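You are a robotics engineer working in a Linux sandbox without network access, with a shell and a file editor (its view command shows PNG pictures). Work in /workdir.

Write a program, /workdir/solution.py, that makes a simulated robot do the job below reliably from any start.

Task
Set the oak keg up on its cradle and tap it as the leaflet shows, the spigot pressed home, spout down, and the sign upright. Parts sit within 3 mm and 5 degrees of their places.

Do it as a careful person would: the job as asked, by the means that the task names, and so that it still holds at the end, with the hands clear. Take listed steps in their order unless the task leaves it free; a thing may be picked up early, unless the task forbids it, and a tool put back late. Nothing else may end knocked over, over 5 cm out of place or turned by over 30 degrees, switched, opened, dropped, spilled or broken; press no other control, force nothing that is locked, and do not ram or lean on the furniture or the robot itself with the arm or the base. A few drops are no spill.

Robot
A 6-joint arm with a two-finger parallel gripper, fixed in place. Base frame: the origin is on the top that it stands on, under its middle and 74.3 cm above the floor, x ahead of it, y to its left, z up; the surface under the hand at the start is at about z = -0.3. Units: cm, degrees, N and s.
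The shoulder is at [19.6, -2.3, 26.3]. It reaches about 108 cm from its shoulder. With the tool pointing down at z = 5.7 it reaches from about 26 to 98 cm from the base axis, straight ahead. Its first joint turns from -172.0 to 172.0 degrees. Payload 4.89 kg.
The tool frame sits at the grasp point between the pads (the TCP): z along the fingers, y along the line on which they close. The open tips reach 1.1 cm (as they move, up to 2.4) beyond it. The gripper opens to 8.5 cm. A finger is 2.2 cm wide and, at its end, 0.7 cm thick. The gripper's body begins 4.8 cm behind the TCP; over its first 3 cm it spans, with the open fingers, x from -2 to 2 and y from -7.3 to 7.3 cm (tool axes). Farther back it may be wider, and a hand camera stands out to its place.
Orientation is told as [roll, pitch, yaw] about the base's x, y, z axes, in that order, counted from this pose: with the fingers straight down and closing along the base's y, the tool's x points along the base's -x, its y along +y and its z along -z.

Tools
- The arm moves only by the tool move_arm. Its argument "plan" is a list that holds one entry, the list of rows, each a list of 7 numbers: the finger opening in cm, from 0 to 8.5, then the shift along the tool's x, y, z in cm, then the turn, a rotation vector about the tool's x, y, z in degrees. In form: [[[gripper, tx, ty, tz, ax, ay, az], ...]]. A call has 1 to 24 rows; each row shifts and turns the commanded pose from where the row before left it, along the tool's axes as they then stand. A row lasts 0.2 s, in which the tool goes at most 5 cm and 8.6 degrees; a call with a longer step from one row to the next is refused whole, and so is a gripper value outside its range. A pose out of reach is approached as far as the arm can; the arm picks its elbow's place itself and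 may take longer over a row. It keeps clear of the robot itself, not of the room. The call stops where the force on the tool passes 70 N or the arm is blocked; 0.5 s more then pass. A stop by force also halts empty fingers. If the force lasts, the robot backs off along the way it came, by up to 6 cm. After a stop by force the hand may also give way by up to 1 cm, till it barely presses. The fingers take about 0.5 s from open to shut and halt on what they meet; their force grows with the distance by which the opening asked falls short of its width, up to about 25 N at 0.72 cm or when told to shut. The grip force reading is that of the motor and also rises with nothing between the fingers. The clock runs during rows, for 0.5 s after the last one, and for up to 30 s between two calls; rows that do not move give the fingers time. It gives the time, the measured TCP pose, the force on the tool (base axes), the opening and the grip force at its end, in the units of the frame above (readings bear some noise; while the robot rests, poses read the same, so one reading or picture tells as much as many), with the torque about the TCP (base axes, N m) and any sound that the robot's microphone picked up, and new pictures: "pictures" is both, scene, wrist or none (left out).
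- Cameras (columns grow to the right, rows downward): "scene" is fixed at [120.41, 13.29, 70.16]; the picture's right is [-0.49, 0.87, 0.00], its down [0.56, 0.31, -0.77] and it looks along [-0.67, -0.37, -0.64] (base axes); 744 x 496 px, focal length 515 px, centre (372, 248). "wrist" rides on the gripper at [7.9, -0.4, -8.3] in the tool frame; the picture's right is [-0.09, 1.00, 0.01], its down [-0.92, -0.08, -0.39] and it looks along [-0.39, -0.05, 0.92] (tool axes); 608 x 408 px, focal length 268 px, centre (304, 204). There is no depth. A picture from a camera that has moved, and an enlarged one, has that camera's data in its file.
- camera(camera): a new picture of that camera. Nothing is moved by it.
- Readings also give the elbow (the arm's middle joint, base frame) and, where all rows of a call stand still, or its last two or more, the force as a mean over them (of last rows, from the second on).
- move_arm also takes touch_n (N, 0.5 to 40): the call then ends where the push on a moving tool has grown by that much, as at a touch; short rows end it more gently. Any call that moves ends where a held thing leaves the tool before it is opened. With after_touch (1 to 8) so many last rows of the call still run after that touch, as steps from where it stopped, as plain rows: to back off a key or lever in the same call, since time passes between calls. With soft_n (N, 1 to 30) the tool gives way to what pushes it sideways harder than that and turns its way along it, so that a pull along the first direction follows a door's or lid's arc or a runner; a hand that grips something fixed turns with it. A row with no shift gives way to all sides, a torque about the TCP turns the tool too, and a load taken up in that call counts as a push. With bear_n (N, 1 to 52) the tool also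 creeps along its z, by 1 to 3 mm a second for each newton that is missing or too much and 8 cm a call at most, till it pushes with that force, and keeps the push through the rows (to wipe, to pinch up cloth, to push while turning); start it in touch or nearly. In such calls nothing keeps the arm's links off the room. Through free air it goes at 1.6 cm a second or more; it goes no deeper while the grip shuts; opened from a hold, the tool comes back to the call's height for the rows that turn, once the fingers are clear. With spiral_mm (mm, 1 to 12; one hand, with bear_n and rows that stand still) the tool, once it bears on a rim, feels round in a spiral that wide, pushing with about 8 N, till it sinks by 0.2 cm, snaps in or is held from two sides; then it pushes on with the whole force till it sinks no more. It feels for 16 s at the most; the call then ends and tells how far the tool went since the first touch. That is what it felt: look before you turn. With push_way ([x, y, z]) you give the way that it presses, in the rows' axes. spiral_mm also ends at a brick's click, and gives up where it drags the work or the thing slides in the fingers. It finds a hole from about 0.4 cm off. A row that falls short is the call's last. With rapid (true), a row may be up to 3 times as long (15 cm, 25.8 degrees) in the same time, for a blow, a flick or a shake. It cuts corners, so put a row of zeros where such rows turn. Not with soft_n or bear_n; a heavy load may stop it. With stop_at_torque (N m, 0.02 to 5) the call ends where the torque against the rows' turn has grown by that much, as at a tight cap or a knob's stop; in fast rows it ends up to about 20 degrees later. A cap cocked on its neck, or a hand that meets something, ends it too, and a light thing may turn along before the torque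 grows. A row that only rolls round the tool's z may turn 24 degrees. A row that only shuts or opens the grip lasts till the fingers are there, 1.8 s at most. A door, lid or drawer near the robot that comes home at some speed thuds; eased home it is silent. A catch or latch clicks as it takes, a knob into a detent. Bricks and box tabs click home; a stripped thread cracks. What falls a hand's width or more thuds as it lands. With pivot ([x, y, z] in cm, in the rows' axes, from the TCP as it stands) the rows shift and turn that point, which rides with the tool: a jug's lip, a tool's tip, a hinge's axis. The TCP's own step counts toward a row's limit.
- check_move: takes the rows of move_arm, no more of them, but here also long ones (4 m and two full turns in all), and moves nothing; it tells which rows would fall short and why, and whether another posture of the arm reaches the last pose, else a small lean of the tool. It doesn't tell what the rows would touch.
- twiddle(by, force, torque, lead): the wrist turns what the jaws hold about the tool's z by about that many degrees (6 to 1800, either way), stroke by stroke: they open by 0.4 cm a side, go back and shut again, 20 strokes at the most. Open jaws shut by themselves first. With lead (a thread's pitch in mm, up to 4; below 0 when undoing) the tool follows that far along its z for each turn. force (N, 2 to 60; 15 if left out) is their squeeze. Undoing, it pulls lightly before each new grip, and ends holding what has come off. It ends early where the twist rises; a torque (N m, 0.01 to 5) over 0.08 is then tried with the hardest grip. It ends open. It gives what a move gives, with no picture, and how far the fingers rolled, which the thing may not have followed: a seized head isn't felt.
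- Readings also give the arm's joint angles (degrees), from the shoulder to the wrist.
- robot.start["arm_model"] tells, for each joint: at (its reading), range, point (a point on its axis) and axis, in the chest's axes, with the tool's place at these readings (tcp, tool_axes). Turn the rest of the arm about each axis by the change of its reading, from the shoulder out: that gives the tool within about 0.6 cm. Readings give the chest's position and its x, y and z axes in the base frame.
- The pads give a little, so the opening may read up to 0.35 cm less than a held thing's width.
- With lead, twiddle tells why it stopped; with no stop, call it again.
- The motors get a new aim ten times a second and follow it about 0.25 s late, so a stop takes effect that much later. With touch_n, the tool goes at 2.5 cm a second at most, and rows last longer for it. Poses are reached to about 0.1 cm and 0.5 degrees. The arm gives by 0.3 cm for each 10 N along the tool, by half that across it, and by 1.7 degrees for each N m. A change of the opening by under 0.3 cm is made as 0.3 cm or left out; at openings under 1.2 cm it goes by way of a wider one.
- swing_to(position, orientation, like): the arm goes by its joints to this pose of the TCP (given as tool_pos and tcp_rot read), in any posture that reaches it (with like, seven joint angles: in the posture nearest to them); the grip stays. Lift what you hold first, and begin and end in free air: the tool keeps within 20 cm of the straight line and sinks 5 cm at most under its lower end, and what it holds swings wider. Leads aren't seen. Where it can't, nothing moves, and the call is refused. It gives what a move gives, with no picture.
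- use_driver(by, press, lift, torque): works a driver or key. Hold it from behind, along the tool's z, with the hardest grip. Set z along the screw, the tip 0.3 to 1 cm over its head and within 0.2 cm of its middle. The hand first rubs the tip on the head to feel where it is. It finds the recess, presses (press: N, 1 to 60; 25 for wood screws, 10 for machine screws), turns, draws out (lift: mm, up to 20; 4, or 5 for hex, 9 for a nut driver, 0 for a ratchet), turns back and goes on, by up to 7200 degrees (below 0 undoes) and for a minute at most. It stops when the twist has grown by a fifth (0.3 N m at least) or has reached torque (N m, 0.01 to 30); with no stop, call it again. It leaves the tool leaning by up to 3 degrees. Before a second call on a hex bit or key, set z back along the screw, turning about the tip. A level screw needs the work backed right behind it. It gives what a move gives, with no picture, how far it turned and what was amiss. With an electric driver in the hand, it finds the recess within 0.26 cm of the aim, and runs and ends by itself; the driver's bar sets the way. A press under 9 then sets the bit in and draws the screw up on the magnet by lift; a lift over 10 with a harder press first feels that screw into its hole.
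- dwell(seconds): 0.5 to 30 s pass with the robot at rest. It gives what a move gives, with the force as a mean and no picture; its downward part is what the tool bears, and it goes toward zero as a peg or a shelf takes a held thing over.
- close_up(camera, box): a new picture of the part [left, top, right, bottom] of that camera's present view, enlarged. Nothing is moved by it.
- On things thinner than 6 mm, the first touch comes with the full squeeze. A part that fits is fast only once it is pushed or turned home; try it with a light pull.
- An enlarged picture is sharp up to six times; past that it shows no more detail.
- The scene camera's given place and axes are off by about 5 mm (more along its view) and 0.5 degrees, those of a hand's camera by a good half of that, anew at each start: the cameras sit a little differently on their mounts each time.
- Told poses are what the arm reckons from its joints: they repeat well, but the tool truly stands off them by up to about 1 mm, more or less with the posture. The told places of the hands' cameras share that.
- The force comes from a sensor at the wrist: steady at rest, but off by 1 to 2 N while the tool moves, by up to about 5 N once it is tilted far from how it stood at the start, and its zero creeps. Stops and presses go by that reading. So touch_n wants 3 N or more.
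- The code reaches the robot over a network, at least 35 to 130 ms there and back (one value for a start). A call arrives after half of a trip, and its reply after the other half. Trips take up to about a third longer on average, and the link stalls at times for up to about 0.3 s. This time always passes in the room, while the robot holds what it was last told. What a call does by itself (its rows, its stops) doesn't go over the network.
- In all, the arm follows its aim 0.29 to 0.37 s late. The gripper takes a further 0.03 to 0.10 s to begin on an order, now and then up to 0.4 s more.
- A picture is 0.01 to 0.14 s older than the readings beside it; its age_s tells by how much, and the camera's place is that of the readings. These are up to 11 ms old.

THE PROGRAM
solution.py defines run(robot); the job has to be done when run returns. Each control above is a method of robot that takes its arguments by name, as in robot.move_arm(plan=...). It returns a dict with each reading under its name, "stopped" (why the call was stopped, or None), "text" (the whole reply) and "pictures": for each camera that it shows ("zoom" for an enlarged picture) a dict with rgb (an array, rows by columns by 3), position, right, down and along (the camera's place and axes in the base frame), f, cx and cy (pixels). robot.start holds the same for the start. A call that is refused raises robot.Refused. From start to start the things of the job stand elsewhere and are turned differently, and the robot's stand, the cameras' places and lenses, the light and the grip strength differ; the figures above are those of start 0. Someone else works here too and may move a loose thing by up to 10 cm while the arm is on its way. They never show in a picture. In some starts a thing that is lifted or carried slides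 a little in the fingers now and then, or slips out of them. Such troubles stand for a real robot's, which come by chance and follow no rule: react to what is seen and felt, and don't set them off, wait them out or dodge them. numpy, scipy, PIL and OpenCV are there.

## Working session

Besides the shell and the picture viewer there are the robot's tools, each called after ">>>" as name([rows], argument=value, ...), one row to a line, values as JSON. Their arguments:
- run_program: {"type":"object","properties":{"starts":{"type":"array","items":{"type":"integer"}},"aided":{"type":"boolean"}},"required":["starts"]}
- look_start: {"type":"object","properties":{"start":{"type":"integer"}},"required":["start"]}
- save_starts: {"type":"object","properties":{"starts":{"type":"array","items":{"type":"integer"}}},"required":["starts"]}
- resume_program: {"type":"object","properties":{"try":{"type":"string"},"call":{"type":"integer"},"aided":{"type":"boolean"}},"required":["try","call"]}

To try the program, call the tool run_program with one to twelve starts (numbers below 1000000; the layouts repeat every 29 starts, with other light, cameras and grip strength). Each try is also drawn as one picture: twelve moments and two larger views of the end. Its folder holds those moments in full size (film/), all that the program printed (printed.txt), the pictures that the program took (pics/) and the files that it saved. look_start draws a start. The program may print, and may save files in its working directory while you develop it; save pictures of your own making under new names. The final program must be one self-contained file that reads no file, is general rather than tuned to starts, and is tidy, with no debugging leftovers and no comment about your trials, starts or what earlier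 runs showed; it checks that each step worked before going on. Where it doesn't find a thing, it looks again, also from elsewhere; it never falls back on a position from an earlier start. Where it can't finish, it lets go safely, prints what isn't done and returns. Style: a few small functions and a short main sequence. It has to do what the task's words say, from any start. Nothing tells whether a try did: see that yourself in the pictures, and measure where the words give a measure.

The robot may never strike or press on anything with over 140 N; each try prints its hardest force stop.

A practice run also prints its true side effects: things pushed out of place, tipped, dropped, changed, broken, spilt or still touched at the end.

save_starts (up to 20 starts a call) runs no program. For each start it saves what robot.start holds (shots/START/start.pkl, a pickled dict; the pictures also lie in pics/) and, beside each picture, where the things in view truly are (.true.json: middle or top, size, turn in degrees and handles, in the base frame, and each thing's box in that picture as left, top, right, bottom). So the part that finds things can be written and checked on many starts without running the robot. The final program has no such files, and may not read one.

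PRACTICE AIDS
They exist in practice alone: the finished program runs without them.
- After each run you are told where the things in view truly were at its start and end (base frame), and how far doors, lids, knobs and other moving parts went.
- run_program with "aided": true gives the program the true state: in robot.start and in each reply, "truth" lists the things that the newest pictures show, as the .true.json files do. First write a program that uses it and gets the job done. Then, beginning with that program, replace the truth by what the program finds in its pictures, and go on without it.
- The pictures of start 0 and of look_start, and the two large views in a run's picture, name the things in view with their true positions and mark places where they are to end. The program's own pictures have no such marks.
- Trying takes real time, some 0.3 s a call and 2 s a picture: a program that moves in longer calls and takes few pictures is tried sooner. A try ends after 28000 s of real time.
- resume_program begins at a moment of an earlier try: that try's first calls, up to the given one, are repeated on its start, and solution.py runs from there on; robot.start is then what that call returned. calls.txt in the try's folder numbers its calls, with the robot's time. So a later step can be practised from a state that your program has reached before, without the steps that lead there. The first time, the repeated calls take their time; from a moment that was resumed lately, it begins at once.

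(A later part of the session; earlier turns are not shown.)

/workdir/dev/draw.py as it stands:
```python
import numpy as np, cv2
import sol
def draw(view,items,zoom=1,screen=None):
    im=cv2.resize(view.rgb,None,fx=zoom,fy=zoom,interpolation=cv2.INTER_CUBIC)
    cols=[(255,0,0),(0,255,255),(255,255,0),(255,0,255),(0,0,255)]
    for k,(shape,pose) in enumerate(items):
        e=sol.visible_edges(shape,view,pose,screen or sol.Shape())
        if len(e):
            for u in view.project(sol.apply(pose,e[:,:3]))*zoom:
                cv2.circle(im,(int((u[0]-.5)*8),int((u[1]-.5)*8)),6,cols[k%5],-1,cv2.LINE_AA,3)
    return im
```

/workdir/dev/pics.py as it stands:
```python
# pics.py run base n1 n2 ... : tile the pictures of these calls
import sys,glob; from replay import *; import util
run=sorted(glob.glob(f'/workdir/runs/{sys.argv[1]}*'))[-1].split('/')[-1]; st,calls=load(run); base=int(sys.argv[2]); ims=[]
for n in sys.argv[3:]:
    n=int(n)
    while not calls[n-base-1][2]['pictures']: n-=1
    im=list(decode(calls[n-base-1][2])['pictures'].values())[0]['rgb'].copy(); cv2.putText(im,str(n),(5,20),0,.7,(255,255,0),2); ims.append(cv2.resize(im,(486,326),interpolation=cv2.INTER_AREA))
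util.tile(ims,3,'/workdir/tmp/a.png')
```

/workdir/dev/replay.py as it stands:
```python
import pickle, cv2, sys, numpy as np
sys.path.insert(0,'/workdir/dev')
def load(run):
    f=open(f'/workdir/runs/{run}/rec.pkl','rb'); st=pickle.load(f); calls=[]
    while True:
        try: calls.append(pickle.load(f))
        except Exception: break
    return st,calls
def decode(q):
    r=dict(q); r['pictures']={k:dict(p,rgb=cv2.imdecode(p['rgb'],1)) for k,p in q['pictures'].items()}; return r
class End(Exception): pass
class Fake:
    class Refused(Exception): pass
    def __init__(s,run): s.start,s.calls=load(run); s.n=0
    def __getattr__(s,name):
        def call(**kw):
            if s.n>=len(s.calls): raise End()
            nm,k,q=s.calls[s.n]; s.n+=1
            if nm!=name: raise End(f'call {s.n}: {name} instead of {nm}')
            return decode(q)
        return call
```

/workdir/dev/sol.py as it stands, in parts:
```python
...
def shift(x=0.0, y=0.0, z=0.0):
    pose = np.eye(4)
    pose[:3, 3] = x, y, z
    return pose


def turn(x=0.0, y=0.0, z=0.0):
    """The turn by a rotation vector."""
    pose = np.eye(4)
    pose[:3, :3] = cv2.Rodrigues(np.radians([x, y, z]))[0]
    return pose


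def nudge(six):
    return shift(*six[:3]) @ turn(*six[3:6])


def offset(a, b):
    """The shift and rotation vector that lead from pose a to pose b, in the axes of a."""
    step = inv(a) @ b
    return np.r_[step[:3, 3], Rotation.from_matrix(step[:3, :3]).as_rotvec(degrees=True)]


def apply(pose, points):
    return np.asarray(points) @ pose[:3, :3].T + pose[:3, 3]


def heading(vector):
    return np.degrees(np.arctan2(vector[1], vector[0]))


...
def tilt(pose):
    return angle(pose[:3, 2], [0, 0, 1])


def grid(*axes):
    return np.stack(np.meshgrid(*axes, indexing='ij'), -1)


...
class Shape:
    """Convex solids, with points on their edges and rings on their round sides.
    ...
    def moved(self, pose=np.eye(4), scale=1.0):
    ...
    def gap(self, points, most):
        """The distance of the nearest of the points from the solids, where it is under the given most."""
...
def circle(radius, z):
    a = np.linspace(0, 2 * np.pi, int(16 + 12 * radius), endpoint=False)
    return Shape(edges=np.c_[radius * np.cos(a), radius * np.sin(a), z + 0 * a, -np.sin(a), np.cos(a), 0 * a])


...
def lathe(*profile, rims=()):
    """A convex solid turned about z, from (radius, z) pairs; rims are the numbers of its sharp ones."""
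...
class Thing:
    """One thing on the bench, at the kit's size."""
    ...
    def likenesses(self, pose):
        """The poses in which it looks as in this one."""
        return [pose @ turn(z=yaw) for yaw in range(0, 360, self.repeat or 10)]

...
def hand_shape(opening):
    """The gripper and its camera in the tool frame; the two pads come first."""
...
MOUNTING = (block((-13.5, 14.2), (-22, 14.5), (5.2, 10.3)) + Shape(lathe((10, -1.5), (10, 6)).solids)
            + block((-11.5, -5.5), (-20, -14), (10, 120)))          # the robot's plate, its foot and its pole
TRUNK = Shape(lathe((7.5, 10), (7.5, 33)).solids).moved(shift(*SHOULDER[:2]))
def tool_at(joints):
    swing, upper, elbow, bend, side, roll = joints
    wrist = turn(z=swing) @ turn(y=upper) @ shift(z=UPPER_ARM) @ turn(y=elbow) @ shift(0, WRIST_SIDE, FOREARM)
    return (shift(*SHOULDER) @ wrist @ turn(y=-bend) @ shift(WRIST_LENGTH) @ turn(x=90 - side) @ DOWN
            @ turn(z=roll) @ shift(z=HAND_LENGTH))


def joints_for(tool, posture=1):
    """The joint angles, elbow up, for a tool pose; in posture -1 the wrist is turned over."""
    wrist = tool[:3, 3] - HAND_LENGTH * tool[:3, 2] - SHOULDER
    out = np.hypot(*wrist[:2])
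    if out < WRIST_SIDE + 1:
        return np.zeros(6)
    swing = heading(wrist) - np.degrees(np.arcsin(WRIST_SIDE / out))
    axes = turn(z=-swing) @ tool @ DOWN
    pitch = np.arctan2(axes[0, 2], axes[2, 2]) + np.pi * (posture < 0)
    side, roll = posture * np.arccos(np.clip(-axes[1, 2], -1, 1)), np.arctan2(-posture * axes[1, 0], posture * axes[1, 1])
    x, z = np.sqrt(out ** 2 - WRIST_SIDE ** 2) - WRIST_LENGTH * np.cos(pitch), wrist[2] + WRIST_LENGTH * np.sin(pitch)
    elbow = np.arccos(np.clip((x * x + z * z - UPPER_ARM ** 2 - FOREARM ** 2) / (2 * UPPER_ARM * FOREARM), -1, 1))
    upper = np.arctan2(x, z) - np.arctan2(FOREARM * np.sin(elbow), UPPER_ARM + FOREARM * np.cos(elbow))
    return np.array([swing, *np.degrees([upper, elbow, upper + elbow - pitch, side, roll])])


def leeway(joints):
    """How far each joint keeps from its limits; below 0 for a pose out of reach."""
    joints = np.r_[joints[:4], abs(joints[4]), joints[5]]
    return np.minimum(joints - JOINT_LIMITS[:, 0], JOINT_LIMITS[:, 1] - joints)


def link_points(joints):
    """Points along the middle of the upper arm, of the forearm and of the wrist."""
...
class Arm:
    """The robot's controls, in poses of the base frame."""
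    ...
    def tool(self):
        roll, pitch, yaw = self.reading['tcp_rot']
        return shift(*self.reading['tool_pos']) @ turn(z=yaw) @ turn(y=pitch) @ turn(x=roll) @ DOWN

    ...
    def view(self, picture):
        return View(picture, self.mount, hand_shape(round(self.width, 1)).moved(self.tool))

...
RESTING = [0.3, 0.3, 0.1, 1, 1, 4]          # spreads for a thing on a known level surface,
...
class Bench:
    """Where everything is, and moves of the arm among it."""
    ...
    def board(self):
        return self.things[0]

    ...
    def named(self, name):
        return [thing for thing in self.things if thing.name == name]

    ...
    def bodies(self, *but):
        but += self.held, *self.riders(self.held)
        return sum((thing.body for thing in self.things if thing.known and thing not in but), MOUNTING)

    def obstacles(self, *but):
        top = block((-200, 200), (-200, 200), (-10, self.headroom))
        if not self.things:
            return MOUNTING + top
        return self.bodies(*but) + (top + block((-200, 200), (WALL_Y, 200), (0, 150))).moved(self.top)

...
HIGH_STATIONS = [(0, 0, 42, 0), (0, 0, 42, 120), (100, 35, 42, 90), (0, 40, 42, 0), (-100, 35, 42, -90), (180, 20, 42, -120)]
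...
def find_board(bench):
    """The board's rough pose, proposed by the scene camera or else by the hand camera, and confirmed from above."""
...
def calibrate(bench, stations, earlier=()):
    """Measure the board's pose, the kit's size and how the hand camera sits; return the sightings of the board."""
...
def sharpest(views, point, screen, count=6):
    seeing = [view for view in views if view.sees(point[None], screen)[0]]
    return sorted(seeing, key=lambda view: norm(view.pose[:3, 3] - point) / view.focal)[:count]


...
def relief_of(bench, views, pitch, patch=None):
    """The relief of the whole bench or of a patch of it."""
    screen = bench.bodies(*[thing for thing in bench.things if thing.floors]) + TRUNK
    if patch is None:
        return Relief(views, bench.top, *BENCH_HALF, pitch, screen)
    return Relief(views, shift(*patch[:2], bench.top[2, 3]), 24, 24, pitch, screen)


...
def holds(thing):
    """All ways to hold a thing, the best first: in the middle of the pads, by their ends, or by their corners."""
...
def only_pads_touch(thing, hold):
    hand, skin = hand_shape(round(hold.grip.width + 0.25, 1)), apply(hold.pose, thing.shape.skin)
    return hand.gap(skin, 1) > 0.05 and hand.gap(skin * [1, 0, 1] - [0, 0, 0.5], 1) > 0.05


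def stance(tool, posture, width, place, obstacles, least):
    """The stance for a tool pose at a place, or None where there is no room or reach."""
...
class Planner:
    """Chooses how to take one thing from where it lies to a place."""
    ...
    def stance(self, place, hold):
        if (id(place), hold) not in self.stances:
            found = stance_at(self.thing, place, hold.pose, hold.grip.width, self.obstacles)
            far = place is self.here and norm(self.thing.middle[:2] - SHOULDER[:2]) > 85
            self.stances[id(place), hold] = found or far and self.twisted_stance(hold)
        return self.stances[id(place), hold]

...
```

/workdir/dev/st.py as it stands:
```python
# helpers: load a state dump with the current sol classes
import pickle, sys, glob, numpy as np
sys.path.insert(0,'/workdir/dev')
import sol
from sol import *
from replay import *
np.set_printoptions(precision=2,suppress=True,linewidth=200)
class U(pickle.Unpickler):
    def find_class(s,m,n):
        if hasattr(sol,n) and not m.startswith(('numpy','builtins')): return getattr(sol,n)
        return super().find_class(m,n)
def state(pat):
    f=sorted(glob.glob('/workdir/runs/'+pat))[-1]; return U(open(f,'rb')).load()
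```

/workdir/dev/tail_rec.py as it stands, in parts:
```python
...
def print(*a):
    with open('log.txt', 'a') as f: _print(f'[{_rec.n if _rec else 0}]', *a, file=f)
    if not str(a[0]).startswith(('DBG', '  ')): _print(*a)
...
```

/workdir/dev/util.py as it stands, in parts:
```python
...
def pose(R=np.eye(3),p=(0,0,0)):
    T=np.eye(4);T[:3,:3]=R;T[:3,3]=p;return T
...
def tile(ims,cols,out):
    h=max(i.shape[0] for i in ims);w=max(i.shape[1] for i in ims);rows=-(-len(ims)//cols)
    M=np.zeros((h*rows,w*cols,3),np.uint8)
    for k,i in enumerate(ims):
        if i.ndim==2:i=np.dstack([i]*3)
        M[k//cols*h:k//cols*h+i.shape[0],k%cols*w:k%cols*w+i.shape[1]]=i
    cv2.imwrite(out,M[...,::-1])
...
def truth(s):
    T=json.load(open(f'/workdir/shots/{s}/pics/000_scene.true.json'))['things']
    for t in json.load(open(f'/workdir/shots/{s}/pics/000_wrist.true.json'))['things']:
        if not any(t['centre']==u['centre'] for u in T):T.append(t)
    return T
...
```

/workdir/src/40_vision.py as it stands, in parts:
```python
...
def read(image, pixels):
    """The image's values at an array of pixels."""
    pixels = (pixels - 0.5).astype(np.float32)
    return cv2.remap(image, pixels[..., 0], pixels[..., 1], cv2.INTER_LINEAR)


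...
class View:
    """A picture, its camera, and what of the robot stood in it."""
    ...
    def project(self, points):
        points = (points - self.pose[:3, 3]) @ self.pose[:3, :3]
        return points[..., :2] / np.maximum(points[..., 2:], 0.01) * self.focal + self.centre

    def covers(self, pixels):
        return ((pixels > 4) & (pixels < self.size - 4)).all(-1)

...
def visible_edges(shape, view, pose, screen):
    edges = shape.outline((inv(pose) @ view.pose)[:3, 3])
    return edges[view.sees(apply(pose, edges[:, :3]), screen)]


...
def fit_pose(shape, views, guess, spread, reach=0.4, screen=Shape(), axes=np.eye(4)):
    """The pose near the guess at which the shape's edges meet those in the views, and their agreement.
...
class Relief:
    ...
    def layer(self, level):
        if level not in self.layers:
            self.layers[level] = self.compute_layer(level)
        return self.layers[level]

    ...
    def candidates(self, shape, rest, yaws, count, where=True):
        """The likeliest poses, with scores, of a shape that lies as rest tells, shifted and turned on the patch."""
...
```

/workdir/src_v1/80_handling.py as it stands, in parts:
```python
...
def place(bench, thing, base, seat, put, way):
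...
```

View /workdir/tmp/a.png

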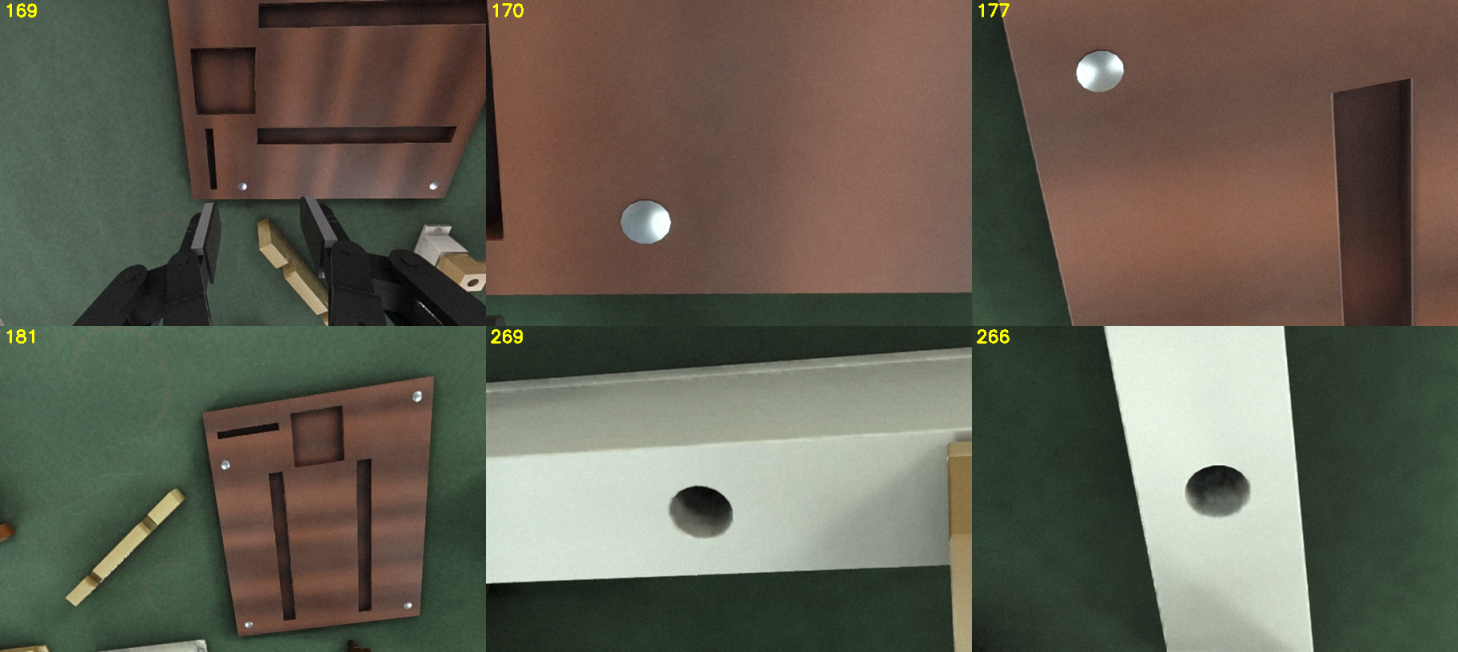

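```bash
cd /workdir; ls runs/019_start0/film; cd dev; cat > t8.py <<'E'
from st import *
st,calls=load('019_start0')
for n in range(178,194): print(n,calls[n-1][0],end='; ')
for n in (528,530,531,532): print(n,calls[n-1][2]['text'][:330].replace('\n',' | '), calls[n-1][2]['joint angles'], len(calls[n-1][1]['plan'][0]))
E
python3 t8.py
```

```text
00_0s.png
01_34s.png
02_92s.png
03_134s.png
04_195s.png
05_310s.png
06_432s.png
07_666s.png
08_783s.png
09_919s.png
10_1132s.png
11_1321s.png
178 check_move; 179 move_arm; 180 camera; 181 close_up; 182 check_move; 183 move_arm; 184 camera; 185 close_up; 186 check_move; 187 move_arm; 188 camera; 189 close_up; 190 check_move; 191 move_arm; 192 camera; 193 close_up; 528 time_s: 852.1 | tool_pos: [17.34, -47.76, 6.36] | tcp_rot: [1.0, -15.6, -177.1] | wrist_force: [-0.8, 0.7, -0.3] | torque: [-0.09, -0.1, 0.06] | width: 0.55 | finger_force: 23.1 | joint angles: [-84.7, 27.5, 0.0, 123.8, 151.7, 105.6, 92.2] | elbow: [8.5, -19.5, 63.99] | joints allow a turn about the tool's z of: [80.0, -260.0] | chest position: [-0 [-84.7, 27.5, 0.0, 123.8, 151.7, 105.6, 92.2] 4
530 time_s: 853.3 | tool_pos: [17.34, -47.79, 6.37] | tcp_rot: [0.8, -16.0, -177.3] | wrist_force: [-1.0, 0.1, -0.4] | torque: [-0.02, -0.12, 0.03] | width: 0.55 | finger_force: 23.0 | joint angles: [-84.6, 27.6, 0.0, 123.5, 151.1, 106.0, 92.7] | elbow: [8.59, -19.59, 64.01] | joints allow a turn about the tool's z of: [80.0, -260.0] | chest position:  [-84.6, 27.6, 0.0, 123.5, 151.1, 106.0, 92.7] 2
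531 time_s: 854.5 | tool_pos: [17.37, -47.79, 6.38] | tcp_rot: [1.0, -16.4, -177.4] | wrist_force: [-1.6, -0.2, 0.2] | torque: [-0.02, -0.25, 0.02] | width: 0.55 | finger_force: 23.3 | joint angles: [-84.3, 27.7, 0.0, 123.5, 151.4, 106.5, 92.9] | elbow: [8.71, -19.6, 63.89] | joints allow a turn about the tool's z of: [80.0, -260.0] | chest position: [ [-84.3, 27.7, 0.0, 123.5, 151.4, 106.5, 92.9] 10
532 time_s: 855.7 | tool_pos: [17.37, -47.79, 6.38] | tcp_rot: [1.0, -16.4, -177.4] | wrist_force: [-1.8, 0.1, -0.1] | torque: [-0.05, -0.23, 0.04] | width: 0.55 | finger_force: 23.7 | joint angles: [-84.3, 27.7, 0.0, 123.5, 151.4, 106.5, 92.9] | elbow: [8.71, -19.6, 63.89] | joints allow a turn about the tool's z of: [80.0, -260.0] | chest position: [ [-84.3, 27.7, 0.0, 123.5, 151.4, 106.5, 92.9] 10
```

```bash
cd /workdir/dev; cat > t8.py <<'E'
from st import *
st,calls=load('019_start0')
for n in (528,530,531,532): print(n,calls[n-1][2]['stopped'])
last=None
for n,c in enumerate(calls,1):
    for t in c[2].get('truth') or []:
        if isinstance(t,dict) and 'bung' in t['name'] and t['centre']!=last: last=t['centre']; print(n,t['centre'],t['size'])
print(type(calls[179][2].get('truth')), str(calls[179][2].get('truth'))[:500])
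E
python3 t8.py;  python3 pics.py 019_start0 0 180 184 188 524 527 529
```

```text
528 stopped in row 4: the force on the tool changed by as much as was asked; the commanded pose now lies on the row's line, as far along as the tool got
530 stopped in row 2: the force on the tool changed by as much as was asked; the commanded pose now lies on the row's line, as far along as the tool got
531 stopped in row 3: the force on the tool changed by as much as was asked; the commanded pose now lies on the row's line, as far along as the tool got
532 stopped in row 3: the force on the tool changed by as much as was asked; the commanded pose now lies on the row's line, as far along as the tool got
1 [47.2, -20.4, 2.4] [2.8, 2.8, 2.4]
168 [44.4, -46.5, 1.1] [2.8, 2.8, 2.4]
169 [43.4, -47.1, 1.1] [2.8, 2.8, 2.4]
170 [42.4, -47.3, 1.2] [2.8, 2.8, 2.4]
171 [38.8, -46.0, 1.1] [2.8, 2.8, 2.4]
172 [38.8, -46.1, 1.0] [2.8, 2.8, 2.4]
<class 'list'> [{'name': 'cradle rail', 'centre': [23.4, -49.8, 1.6], 'size': [15.8, 1.3, 3.7], 'yaw': 59.0, 'tilt': 0, 'foot_top_z': [-0.3, 3.4]}, {'name': 'cradle saddle', 'centre': [18.6, -18.8, 2.3], 'size': [12.2, 1.3, 5.1], 'yaw': -62.0, 'tilt': 0, 'foot_top_z': [-0.3, 4.8]}, {'name': 'cradle rail', 'centre': [34.0, -26.3, 1.6], 'size': [15.8, 1.3, 3.7], 'yaw': -143.0, 'tilt': 0, 'foot_top_z': [-0.3, 3.4]}, {'name': 'cradle saddle', 'centre': [7.3, -24.0, 2.3], 'size': [12.2, 1.3, 5.1], 'yaw': -20.0, 'ti
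```

```bash
cd /workdir/dev; cat > crop.py <<'E'
# crop.py run x y z half n0 n1 [base]: crops round a point from all pictures in a range of calls
from st import *
import util
run=sorted(glob.glob(f'/workdir/runs/{sys.argv[1]}*'))[-1].split('/')[-1]; st,calls=load(run); P=np.array(list(map(float,sys.argv[2:5]))); half=float(sys.argv[5]); base=int(sys.argv[8]) if len(sys.argv)>8 else 0; ims=[]
for n in range(int(sys.argv[6]),int(sys.argv[7])+1):
    for p in decode(calls[n-base-1][2])['pictures'].values():
        v=View(p,shift(0.4),Shape()); u=v.project(P)
        if v.covers(u):
            h=half*v.focal/norm(v.pose[:3,3]-P); im=cv2.resize(cv2.getRectSubPix(p['rgb'],(int(2*h),)*2,tuple(u)),(200,200),interpolation=cv2.INTER_CUBIC); cv2.putText(im,str(n),(3,15),0,.5,(255,255,0),1); ims.append(im)
util.tile(ims[::len(ims)//18+1],6,'/workdir/tmp/b.png')
E
python3 crop.py 019_start0 38.8 -46.1 1 9 178 262
```

```text
(no output)
```

View /workdir/tmp/a.png

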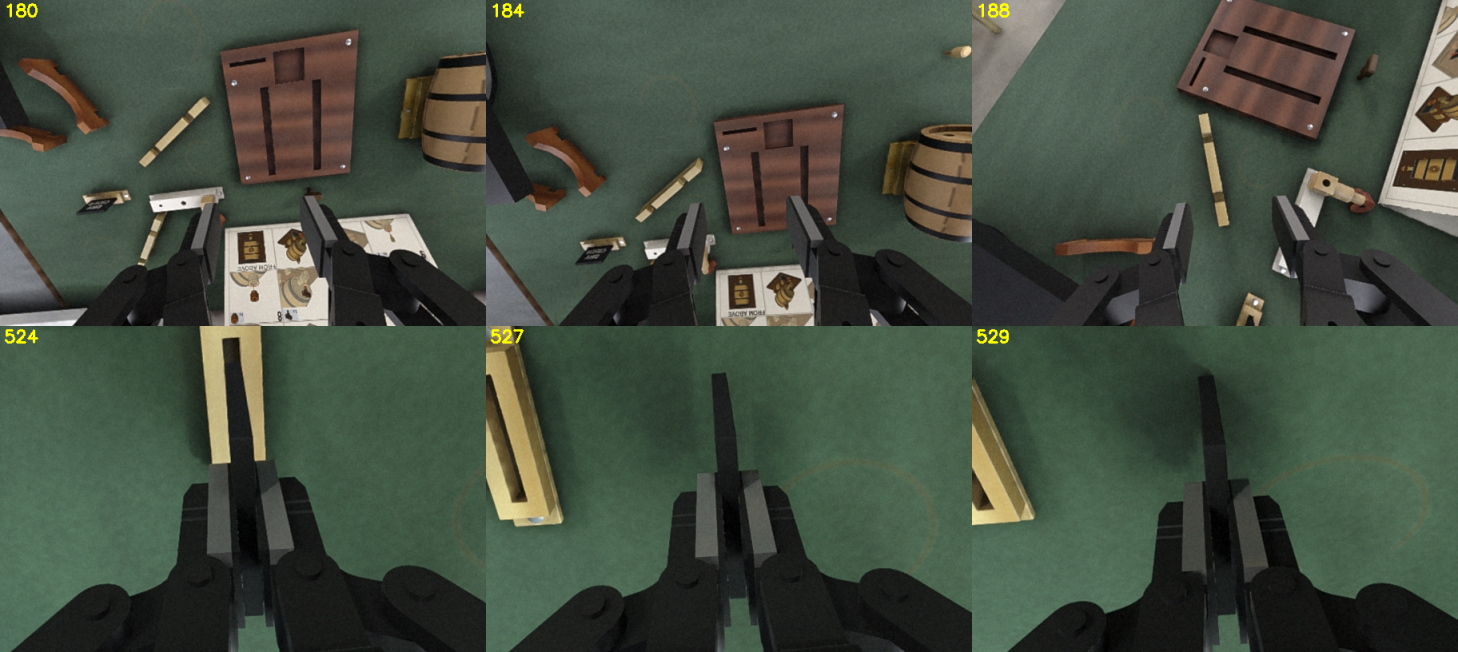

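```bash
cd /workdir/dev; cat > slides.py <<'E'
# slides.py run: true pose of held things in the tool frame, when it changes
from st import *
for run in sys.argv[1:]:
  st,calls=load(sorted(glob.glob(f'/workdir/runs/{run}*'))[-1].split('/')[-1]); last=None; a=Arm.__new__(Arm)
  for n,(nm,kw,r) in enumerate(calls,1):
    if nm!='move_arm': continue
    a.reading=r
    if kw['plan'][0][0][0]>0 or r['width']<0.2: last=None; continue
    T=[t for t in r.get('truth') or [] if 'leaf' not in t['name']]
    if last is None:
        t=min(T,key=lambda t:norm(np.array(t['centre'])-a.tool[:3,3])-(7 if 'keg' in t['name'] else 0),default=None)
    else: t=min([t for t in T if t['name']==last[0]],key=lambda t:norm(np.array(t['centre'])-a.tool[:3,3]),default=None)
    if t is None: continue
    c=apply(inv(a.tool),t['centre'])
    if last is not None and norm(c-last[1])>0.2: print(run,n,t['name'],'slid',c-last[1],'tilt',t['tilt'],'tool',round(180-tilt(a.tool)),'t',round(r['time_s']-last[2],1))
    if last is None or norm(c-last[1])>0.2: last=(t['name'],c,r['time_s'] if last is None else last[2])
E
python3 slides.py 019_start0 019_start8 | head -20
```

```text
019_start0 488 spigot handle slid [ 0.03 -0.06  0.21] tilt 1 tool 10 t 12.0
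019_start0 526 chalk sign slid [ 0.   -0.09  0.65] tilt 1 tool 1 t 5.0
019_start0 650 chalk sign slid [ 0.07  0.06 -0.18] tilt 14 tool 19 t 128.9
019_start8 231 cradle saddle slid [-0.25 -0.   -0.04] tilt 0 tool 0 t 16.4
```

View /workdir/tmp/b.png

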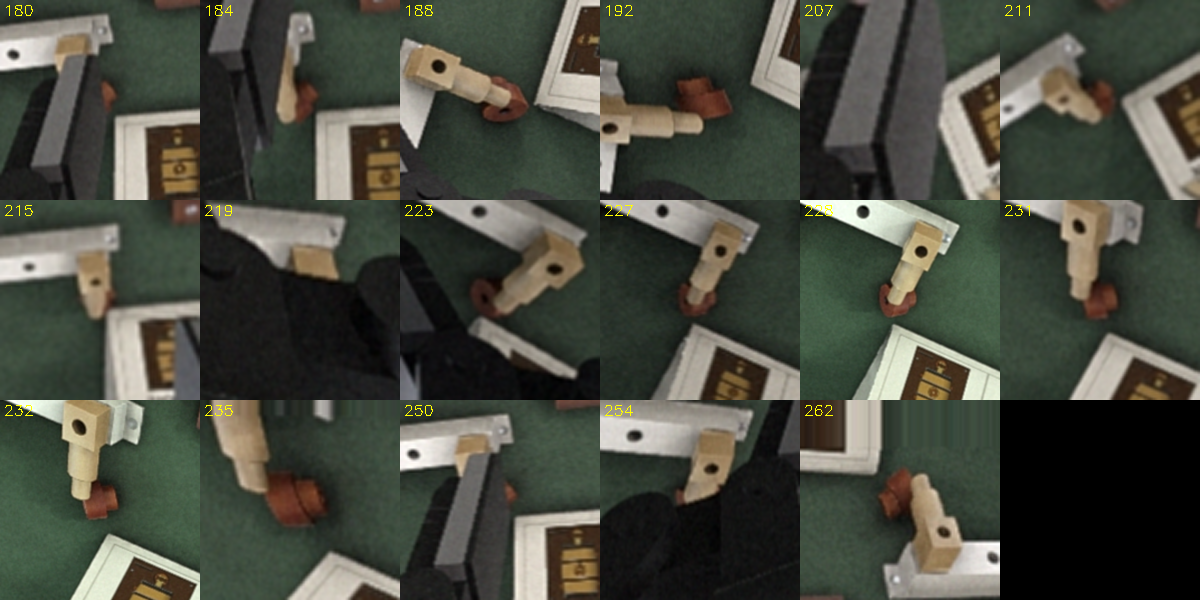

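```bash
cd /workdir/dev; cat >> st.py <<'E'
def terms(joints,opening,obstacles,most=9):
    tool=tool_at(joints); points=apply(tool,hand_shape(round(opening,1)).skin); upper_arm,forearm,wrist=link_points(joints)
    apart=lambda a,b: norm(a[:,None]-b,axis=2).min()
    d=dict(lee=leeway(joints).min(),hand=obstacles.gap(points,most),arm=obstacles.gap(np.r_[forearm,wrist],most+5)-5,mount=MOUNTING.gap(upper_arm,most+6)-6,tr=TRUNK.gap(points,most),trw=TRUNK.gap(wrist,most+5)-5,uh=apart(upper_arm,points[::20])-8,uw=apart(upper_arm,wrist)-10,fh=apart(forearm,points[::20])-4.5)
    return {k:round(float(v),2) for k,v in d.items() if v<2.5}
E
cat > t8.py <<'E'
from st import *
b=state('019_start8/state_379*'); th=b.named('handle')[0]; P=Planner(b,th)
for h in holds(th)[:7]:
    print(round(h.cost),round(h.grip.width,1),only_pads_touch(th,h),bool(P.stance(P.here,h)),[terms(joints_for(l@inv(h.pose),-1),h.grip.width+.7,P.obstacles) for l in th.likenesses(th.place.goal)])
st,calls=load('019_start8')
for n in (319,320,321): print(calls[n-1][0],calls[n-1][2]['text'][:200] if calls[n-1][0]=='check_move' else '')
a=Arm.__new__(Arm); a.reading=calls[317][2]; T=a.tool; js=[]
for r in calls[319][1]['plan'][0]: T=T@nudge(np.array(r[1:])); js.append(T)
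for T in js[::2]: print(T[:3,3],joints_for(T),joints_for(T,-1))
E
python3 t8.py
```

```text
0 1.2 True False [{'hand': -0.97, 'uh': -2.78}, {'hand': -0.96, 'uh': 2.01}]
4 1.2 True False [{'hand': -0.99, 'uh': -1.4}, {'hand': -0.97, 'uh': 1.53}]
4 1.2 True False [{'hand': -0.98, 'uh': -2.38}, {'hand': -0.98}]
5 3.4 True False [{'hand': 0.91}, {'hand': 0.91}]
9 3.4 True False [{'hand': 0.36}, {'hand': 0.86, 'uh': -1.84, 'uw': 0.19}]
9 3.4 True False [{'hand': 0.86, 'tr': 2.33, 'uh': -1.08, 'uw': 0.19}, {'hand': -0.2}]
10 1.2 True False [{'hand': -0.98, 'uh': -0.16, 'uw': 1.36}, {'hand': -0.97}]
close_up 
check_move would fall short: row 20, 21, 22 (row 20: the arm would meet the robot's body; short by 0.6 cm and 2.0 degrees; another posture of the arm reaches the last pose)
check_move every row is in reach
[ 47.96 -23.29  13.73] [-43.97  15.   122.97 135.92  92.45 -49.92] [-43.97  36.69  89.   -56.37 -92.45 130.08]
[ 47.   -19.89  17.96] [-45.54   8.87 120.71 120.67  85.41 -44.57] [-45.54  33.84  89.21 -65.86 -85.41 135.43]
[ 45.68 -10.38  19.66] [-50.28   6.88 122.63 100.09  64.31 -28.52] [-50.28  35.32  98.71 -75.39 -64.31 151.48]
[47.28 -4.87 25.43] [-55.01   4.89 124.56  79.5   43.2  -12.47] [-55.01  35.6  110.22 -84.13 -43.2  167.53]
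[50.64 -5.47 31.41] [-59.74   2.91 126.48  58.89  22.11   3.57] [ -59.74   34.67  122.9   -92.92  -22.11 -176.43]
[ 53.01 -11.24  33.97] [-64.47   1.02 128.3   37.89   1.01  19.21] [ -64.47   32.04  136.13 -103.26   -1.01 -160.79]
[ 51.69 -18.6   31.64] [ -69.21   26.21  148.74  243.42   20.07 -144.3 ] [-69.21  -1.07 130.32  17.72 -20.07  35.7 ]
[ 45.56 -23.19  25.88] [ -73.95   11.96  159.37  219.25   41.16 -128.26] [-73.95  -3.05 132.24  -2.89 -41.16  51.74]
[ 35.6  -22.26  20.29] [ -78.7   -19.53  163.38  171.22   62.25 -112.23] [-78.7   -5.03 134.17 -23.5  -62.25  67.77]
[ 24.17 -16.2   18.74] [-83.45 -47.65 157.85 117.04  83.35 -96.2 ] [-83.45  -7.03 136.09 -44.09 -83.35  83.8 ]
[ 20.46 -13.56  17.04] [-85.03 -49.56 158.38 108.82  90.39 -90.86] [-85.03  -4.35 138.8  -45.54 -90.39  89.14]
```

```bash
cd /workdir/dev; cat > t8.py <<'E'
from st import *
b=state('019_start8/state_379*'); th=b.named('handle')[0]; P=Planner(b,th)
print(th.middle, apply(inv(b.top),th.middle))
for h in holds(th)[:4]:
    print([terms(joints_for(l@inv(h.pose),1),h.grip.width+.7,P.obstacles) for l in th.likenesses(th.pose)])
for t in b.things: print(t.name,t.middle,end='; ')
E
python3 t8.py; ../L 019_start8 | grep found
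```

```text
[ 48.64 -46.86  -1.13] [40.03  9.23 -0.79]
[{'hand': -0.68}, {'hand': -0.68}]
[{'hand': -0.69}, {'hand': -0.68}]
[{'hand': -0.68}, {'hand': -0.69}]
[{'hand': -0.56}, {'hand': -0.67}]
board [32.73 -8.31  0.46]; leaflet [63.21 -4.51 12.64]; keg [35.14 -7.99 11.55]; chock [31.49 16.75  0.76]; rack [ 48.42 -28.75   1.1 ]; stand [ 48.15 -45.4    0.39]; rail [34.65 -3.63  2.47]; rail [ 35.59 -12.43   2.53]; saddle [39.65 -7.59  4.21]; saddle [30.83 -8.48  4.18]; spigot [26.38 -8.92  7.19]; dish [24.09 -9.22  1.66]; bung [ 9.9  38.28  1.  ]; peg [ 46.79 -51.87   1.42]; sign [ 48.14 -45.37   2.75]; handle [ 48.64 -46.86  -1.13]; [71] found keg [0.15 0.01 0.01 0.01] 0.62 [31.46 16.75 7.59] 1.3
[90] found rack [0.23 0.03 0.02 0.02] 0.81 [48.42 -28.75 1.1] 0.8
[96] found stand [0.27 0.03 0.03 0.02] 0.8 [48.15 -45.4 0.39] 0.8
[102] found rail [0.25 0.18 0.04 0.03] 0.83 [65.57 -40.89 1.58] 0.3
[108] found rail [0.18 0.03 0.02 0.02] 0.74 [19.43 -32.55 1.94] 0.8
[114] found saddle [0.28 0.22 0.04 0.04] 0.79 [29.35 -48.55 2.53] 0.2
[120] found saddle [0.22 0.03 0.01 0.01] 0.79 [39.86 -29.46 2.4] 0.3
[126] found spigot [0.04 0.02 0.02 0.02] 0.91 [50.15 -23.17 2.82] 3.1
[133] found dish [0.4 0.02 0.02 0.] 0.88 [45.16 6.93 0.84] 0.1
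[140] found bung [0.44 0.01 0.01 0.01] 0.8 [9.9 38.28 1.] 0.5
[147] found peg [0.29 0.03 0.02 0.02] 0.9 [46.79 -51.87 1.42] 0.1
[153] found sign [0.21 0.02 0.01 0.01] 0.93 [48.14 -45.37 2.75] 0.1
[159] found handle [0.27 0.21 0.12 0.04] 0.86 [48.64 -46.86 -1.13] 10.8
```

```bash
cd /workdir/dev; cat > t9.py <<'E'
from st import *
import draw
run=sys.argv[1]
f=Fake(run); b=Bench(f); b.things=[Thing('board',b.scale,find_board(b))]; S=calibrate(b,HIGH_STATIONS)
import re
n=int(re.findall(r'\[(\d+)\] DBG calib',open(f'/workdir/runs/{run}/log.txt').read())[1])
corners=grid((-11,11),(-15,10),[0]).reshape(-1,3)
V=[v for v,_ in S]
for k in (n-3,n):
    b.arm.reading=f.calls[k-2][2]; V.append(b.arm.view(list(decode(f.calls[k-1][2])['pictures'].values())[0]))
shape=b.board.shape
for v in V:
    v.pose=v.told@b.arm.mount
    p,a=fit_pose(shape,[v],b.board.pose,[1]*6,0.4); print(offset(b.board.pose,p),round(a,2),round(v.grain,2),(inv(b.board.pose)@v.pose)[:3,3],round(v.focal))
pickle.dump((V,b.board.pose,b.scale),open('/workdir/tmp/cal.pkl','wb'))
import util; util.tile([cv2.resize(v.rgb,(486,326)) for v in V[2:]],3,'/workdir/tmp/a.png')
E
OMP_NUM_THREADS=1 python3 t9.py 019_start8; python3 -c "
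import util
print([ (t['name'],t['size'],t['foot_top_z']) for t in util.truth(8) if 'rail' in t['name'] or 'keg' in t['name']])"
```

```text
DBG calib 6 [-0.14  0.03  0.25  0.15  0.02  0.37 -0.13  0.48  0.18 -0.2  -0.24] 0.959747049481297 0.9849020818006967
[('cradle rail', [16.8, 1.4, 3.9], [-0.2, 3.7]), ('cradle rail', [16.8, 1.4, 3.9], [-0.2, 3.7]), ('small oak keg', [11.7, 14.3, 16.3], [0.4, 15.1]), ('keg leaflet', [40.9, 18.8, 25.9], [-0.2, 25.7])]Traceback (most recent call last):
  File "/workdir/dev/t9.py", line 10, in <module>
    b.arm.reading=f.calls[k-2][2]; V.append(b.arm.view(list(decode(f.calls[k-1][2])['pictures'].values())[0]))
                                                       ~~~~~~~~~~~~~~~~~~~~~~~~~~~~~~~~~~~~~~~~~~~~~~~~~~^^^
IndexError: list index out of range
```

```bash
cd /workdir/dev; sed -i 's/for k in (n-3,n):/for k in [k for k in range(n-6,n+1) if f.calls[k-1][2]["pictures"]][-2:]:/' t9.py; OMP_NUM_THREADS=1 python3 t9.py 019_start8;  OMP_NUM_THREADS=1 python3 t9.py 019_start0 | tail -8; OMP_NUM_THREADS=1 python3 t9.py 019_start8 >/dev/null
```

```text
DBG calib 6 [-0.14  0.03  0.25  0.15  0.02  0.37 -0.13  0.48  0.18 -0.2  -0.24] 0.959747049481297 0.9849020818006967
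[-0.02 -0.01  0.    0.12 -0.15  0.  ] 0.9 1.68 [-1.79 -4.59 41.17] 552
[ 0.   -0.03  0.03  0.07 -0.13 -0.  ] 0.87 1.5 [ 0.78  0.21 41.18] 622
[-0.01  0.   -0.01  0.21 -0.25 -0.08] 0.92 1.77 [26.34 -2.65 43.19] 566
[-0.01  0.    0.06  0.11 -0.1   0.03] 0.9 1.74 [-17.84 -19.39  48.13] 661
[ 0.04 -0.   -0.06 -0.21 -0.06 -0.07] 0.96 1.67 [-20.95  16.33  41.9 ] 630
[ 0.    0.01 -0.04 -0.09  0.02  0.03] 0.94 1.66 [ 4.47 10.41 41.77] 645
[-0.04  0.03 -0.07  0.08  0.06  0.02] 0.94 1.81 [ 1.01 -3.67 22.23] 315
[-0.1  -0.02 -0.07  0.05 -0.21  0.03] 0.96 1.67 [-0.54 -1.78 21.56] 315
[-0.02 -0.02  0.03  0.22 -0.24  0.  ] 0.98 2.02 [ 1.7 -4.2 41.8] 409
[-0.   -0.02  0.02  0.09 -0.11  0.  ] 0.98 1.93 [-3.18 -3.31 41.85] 422
[-0.   -0.02 -0.04  0.17 -0.11 -0.03] 0.95 1.8 [12.37 23.74 42.22] 561
[-0.03  0.03 -0.06  0.21 -0.06 -0.05] 0.9 1.92 [ 23.26 -19.84  46.04] 627
[-0.01  0.01  0.01 -0.01 -0.14 -0.01] 0.95 1.85 [-16.52 -24.74  43.19] 615
[ 0.    0.01 -0.    0.06 -0.15  0.02] 0.98 1.91 [-11.37   6.71  42.28] 502
[-0.03 -0.03  0.03  0.21 -0.11 -0.04] 0.98 1.8 [ 7.05 -5.15 21.68] 321
[-0.03  0.01  0.01  0.19 -0.13  0.02] 0.98 1.96 [-0.64 -2.83 22.06] 268
```

```bash
cd /workdir/dev; cat >> st.py <<'E'
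def views_of(b,calls,n0,n1,base=0):
    V=[]
    for n in range(base+1,n1+1):
        nm,kw,r=calls[n-base-1]
        if nm=='move_arm': b.arm.reading=r
        if n>=n0 and r['pictures'] and kw.get('camera')=='wrist': V.append(b.arm.view(list(decode(r)['pictures'].values())[0]))
    return V
E
cat > t8.py <<'E'
from st import *
import util
b=state('019_start0/state_166*'); st,calls=load('019_start0'); th=b.named('bung')[0]; th.known=False
P=np.array([38.8,-46.1,1.0]); ims=[]
for n0,n1 in ((178,193),(200,240)):
    V=views_of(b,calls,n0,n1); R=relief_of(b,V,0.2,P)
    c=R.candidates(th.shape,th.rests[1],np.arange(0,360,13),25)
    print([(round(float(s),2),round(norm(apply(p,th.shape.middle)-P),1)) for s,p in c][:14])
    for s,p in c:
        if norm(apply(p,th.shape.middle)-P)<1.5:
            vs=sharpest(V,apply(p,th.shape.middle),b.bodies(th)); q,a=fit_pose(th.shape,vs,p,RESTING,0.4,b.bodies(th)); print(' ',s,len(vs),a,heading(q[:3,2]),apply(q,th.shape.middle))
    for l in (0,7,13): ims.append(cv2.resize((np.clip(norm(R.layer(l)[:2],axis=0),0,1)*255).astype(np.uint8)[60:180,60:180],None,fx=2.5,fy=2.5))
util.tile(ims,3,'/workdir/tmp/a.png')
E
OMP_NUM_THREADS=1 python3 t8.py
```

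```text
[(0.25, np.float64(20.0)), (0.24, np.float64(8.7)), (0.23, np.float64(6.6)), (0.23, np.float64(30.3)), (0.23, np.float64(22.1)), (0.22, np.float64(7.2)), (0.22, np.float64(22.6)), (0.22, np.float64(21.8)), (0.22, np.float64(13.7)), (0.22, np.float64(0.4)), (0.22, np.float64(12.5)), (0.22, np.float64(29.4)), (0.21, np.float64(26.1)), (0.21, np.float64(6.5))]
  0.2213683 2 0.26431764524265333 16.59526420663875 [ 38.947 -46.412   1.056]
  0.20774056 2 0.22700936483059617 62.689982731212446 [ 37.912 -46.036   1.081]
[(0.31, np.float64(12.4)), (0.27, np.float64(7.6)), (0.26, np.float64(13.7)), (0.25, np.float64(11.4)), (0.25, np.float64(20.6)), (0.25, np.float64(8.8)), (0.25, np.float64(0.2)), (0.24, np.float64(12.5)), (0.23, np.float64(0.8)), (0.23, np.float64(7.0)), (0.22, np.float64(21.2)), (0.21, np.float64(9.6)), (0.21, np.float64(19.7)), (0.21, np.float64(25.7))]
  0.24779414 4 0.3014821709575871 16.098573274217507 [ 38.89  -46.114   1.09 ]
  0.23026583 2 0.34405375529354365 50.38479929581071 [ 37.809 -46.105   1.118]
```

```bash
cd /workdir/dev; cat draw.py | head -20; cat > t8.py <<'E'
from st import *
import util
b=state('019_start0/state_166*'); st,calls=load('019_start0'); th=b.named('bung')[0]; th.known=False
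P=np.array([38.8,-46.1,1.09]); 
V=[views_of(b,calls,n,n)[0] for n in (192,232,235,262,228)]
res=[]
for r in (0.92,1.0,1.06,1.12,1.18):
  for L in (1.0,):
    sh=(lathe((r-0.2,0),(r,0.25),(r,L),rims=[0])+lathe((1.505,L),(1.505,2.6),rims=[0,1])+circle(0.47,2.6)).moved(scale=b.scale)
    f=max((fit_pose(sh,V,shift(*P)@turn(z=y)@turn(x=90)@shift(z=-1.2),RESTING,0.4,b.bodies(th)) for y in range(0,360,15)),key=lambda f:f[1])
    print(r,L,round(f[1],2),heading(f[0][:3,2]),tilt(f[0])); res.append((f[1],sh,f[0]))
_,sh,p=max(res,key=lambda r:r[0]); ims=[]
for v in V[:4]:
    u=v.project(P); h=2.6*v.focal/norm(v.pose[:3,3]-P); k=170/h
    im=cv2.warpAffine(v.rgb,np.array([[k,0,170-k*(u[0]-.5)],[0,k,170-k*(u[1]-.5)]]),(340,340),flags=cv2.INTER_CUBIC)
    for q in v.project(apply(p,visible_edges(sh,v,p,b.bodies(th))[:,:3])): cv2.circle(im,tuple(((q-u)*k+170).astype(int).tolist()),1,(255,255,0),-1)
    ims.append(im)
util.tile(ims,4,'/workdir/tmp/a.png')
E
OMP_NUM_THREADS=1 python3 t8.py
```

```text
import numpy as np, cv2
import sol
def draw(view,items,zoom=1,screen=None):
    im=cv2.resize(view.rgb,None,fx=zoom,fy=zoom,interpolation=cv2.INTER_CUBIC)
    cols=[(255,0,0),(0,255,255),(255,255,0),(255,0,255),(0,0,255)]
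    for k,(shape,pose) in enumerate(items):
        e=sol.visible_edges(shape,view,pose,screen or sol.Shape())
        if len(e):
            for u in view.project(sol.apply(pose,e[:,:3]))*zoom:
                cv2.circle(im,(int((u[0]-.5)*8),int((u[1]-.5)*8)),6,cols[k%5],-1,cv2.LINE_AA,3)
    return im
0.92 1.0 0.39 -146.44432908283645 90.2588959924759
1.0 1.0 0.39 -146.32389908459731 90.2386896004671
1.06 1.0 0.39 -148.10834092548387 90.01803607373678
1.12 1.0 0.38 -36.6027862514964 89.99212348696173
1.18 1.0 0.39 -36.631510621091536 90.00829306233187
```

View /workdir/tmp/a.png

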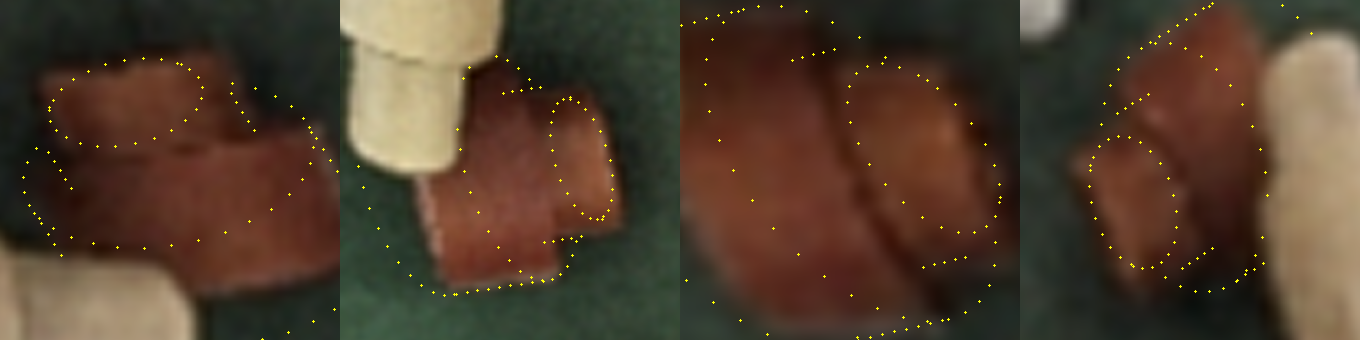

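```bash
cd /workdir/dev; python3 - <<'E'
s=open('t8.py').read()
s=s.replace("turn(x=90)@shift(z=-1.2),RESTING,0.4,b.bodies(th)) for y in range(0,360,15))","turn(x=x)@shift(z=-1.2),[.3,.3,.3,8,8,8],0.5,b.bodies(th)) for y in range(0,360,20) for x in (68,))")
s=s.replace("lathe((r-0.2,0),(r,0.25),(r,L),rims=[0])+lathe((1.505,L)","lathe((r-L,0),(r,0.25),(r,1),rims=[0])+lathe((1.505,1)").replace("for L in (1.0,)","for L in (0,0.1,0.2)").replace("(0.92,1.0,1.06,1.12,1.18)","(1.0,1.06,1.12,1.18)")
s+="print([(t['tilt'],t['centre']) for c in calls[170:] for t in c[2].get('truth') or [] if 'bung' in t['name']][::60])"
open('t8.py','w').write(s)
E
OMP_NUM_THREADS=1 python3 t8.py
```

```text
1.0 0 0.65 -157.8798771769533 58.281058351488475
1.0 0.1 0.69 -158.1431119046257 58.16103592956416
1.0 0.2 0.68 -159.11584922613523 58.48557430086208
1.06 0 0.62 -159.17763179223974 58.34052537321537
1.06 0.1 0.64 -159.36217416103386 58.30089734081417
1.06 0.2 0.67 -159.74873860056948 58.08829341955972
1.12 0 0.58 -161.16328753267325 58.430543343571216
1.12 0.1 0.6 -160.7476640809 58.61190116582345
1.12 0.2 0.62 -161.74291071881495 57.9341156714257
1.18 0 0.58 -161.23294996399704 58.68346501347076
1.18 0.1 0.59 -161.54638150312857 58.73129667309311
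1.18 0.2 0.61 -160.76631484765042 58.829136452476035
[(58, [38.8, -46.0, 1.1]), (58, [38.8, -46.1, 1.0]), (58, [38.8, -46.1, 1.0]), (58, [38.8, -46.1, 1.0]), (58, [38.8, -46.1, 1.0]), (58, [38.8, -46.1, 1.0]), (58, [38.8, -46.1, 1.0]), (58, [38.8, -46.1, 1.0]), (58, [38.8, -46.1, 1.0]), (58, [38.8, -46.1, 1.0]), (58, [38.8, -46.1, 1.0]), (58, [38.8, -46.1, 1.0]), (58, [38.8, -46.1, 1.0])]
```

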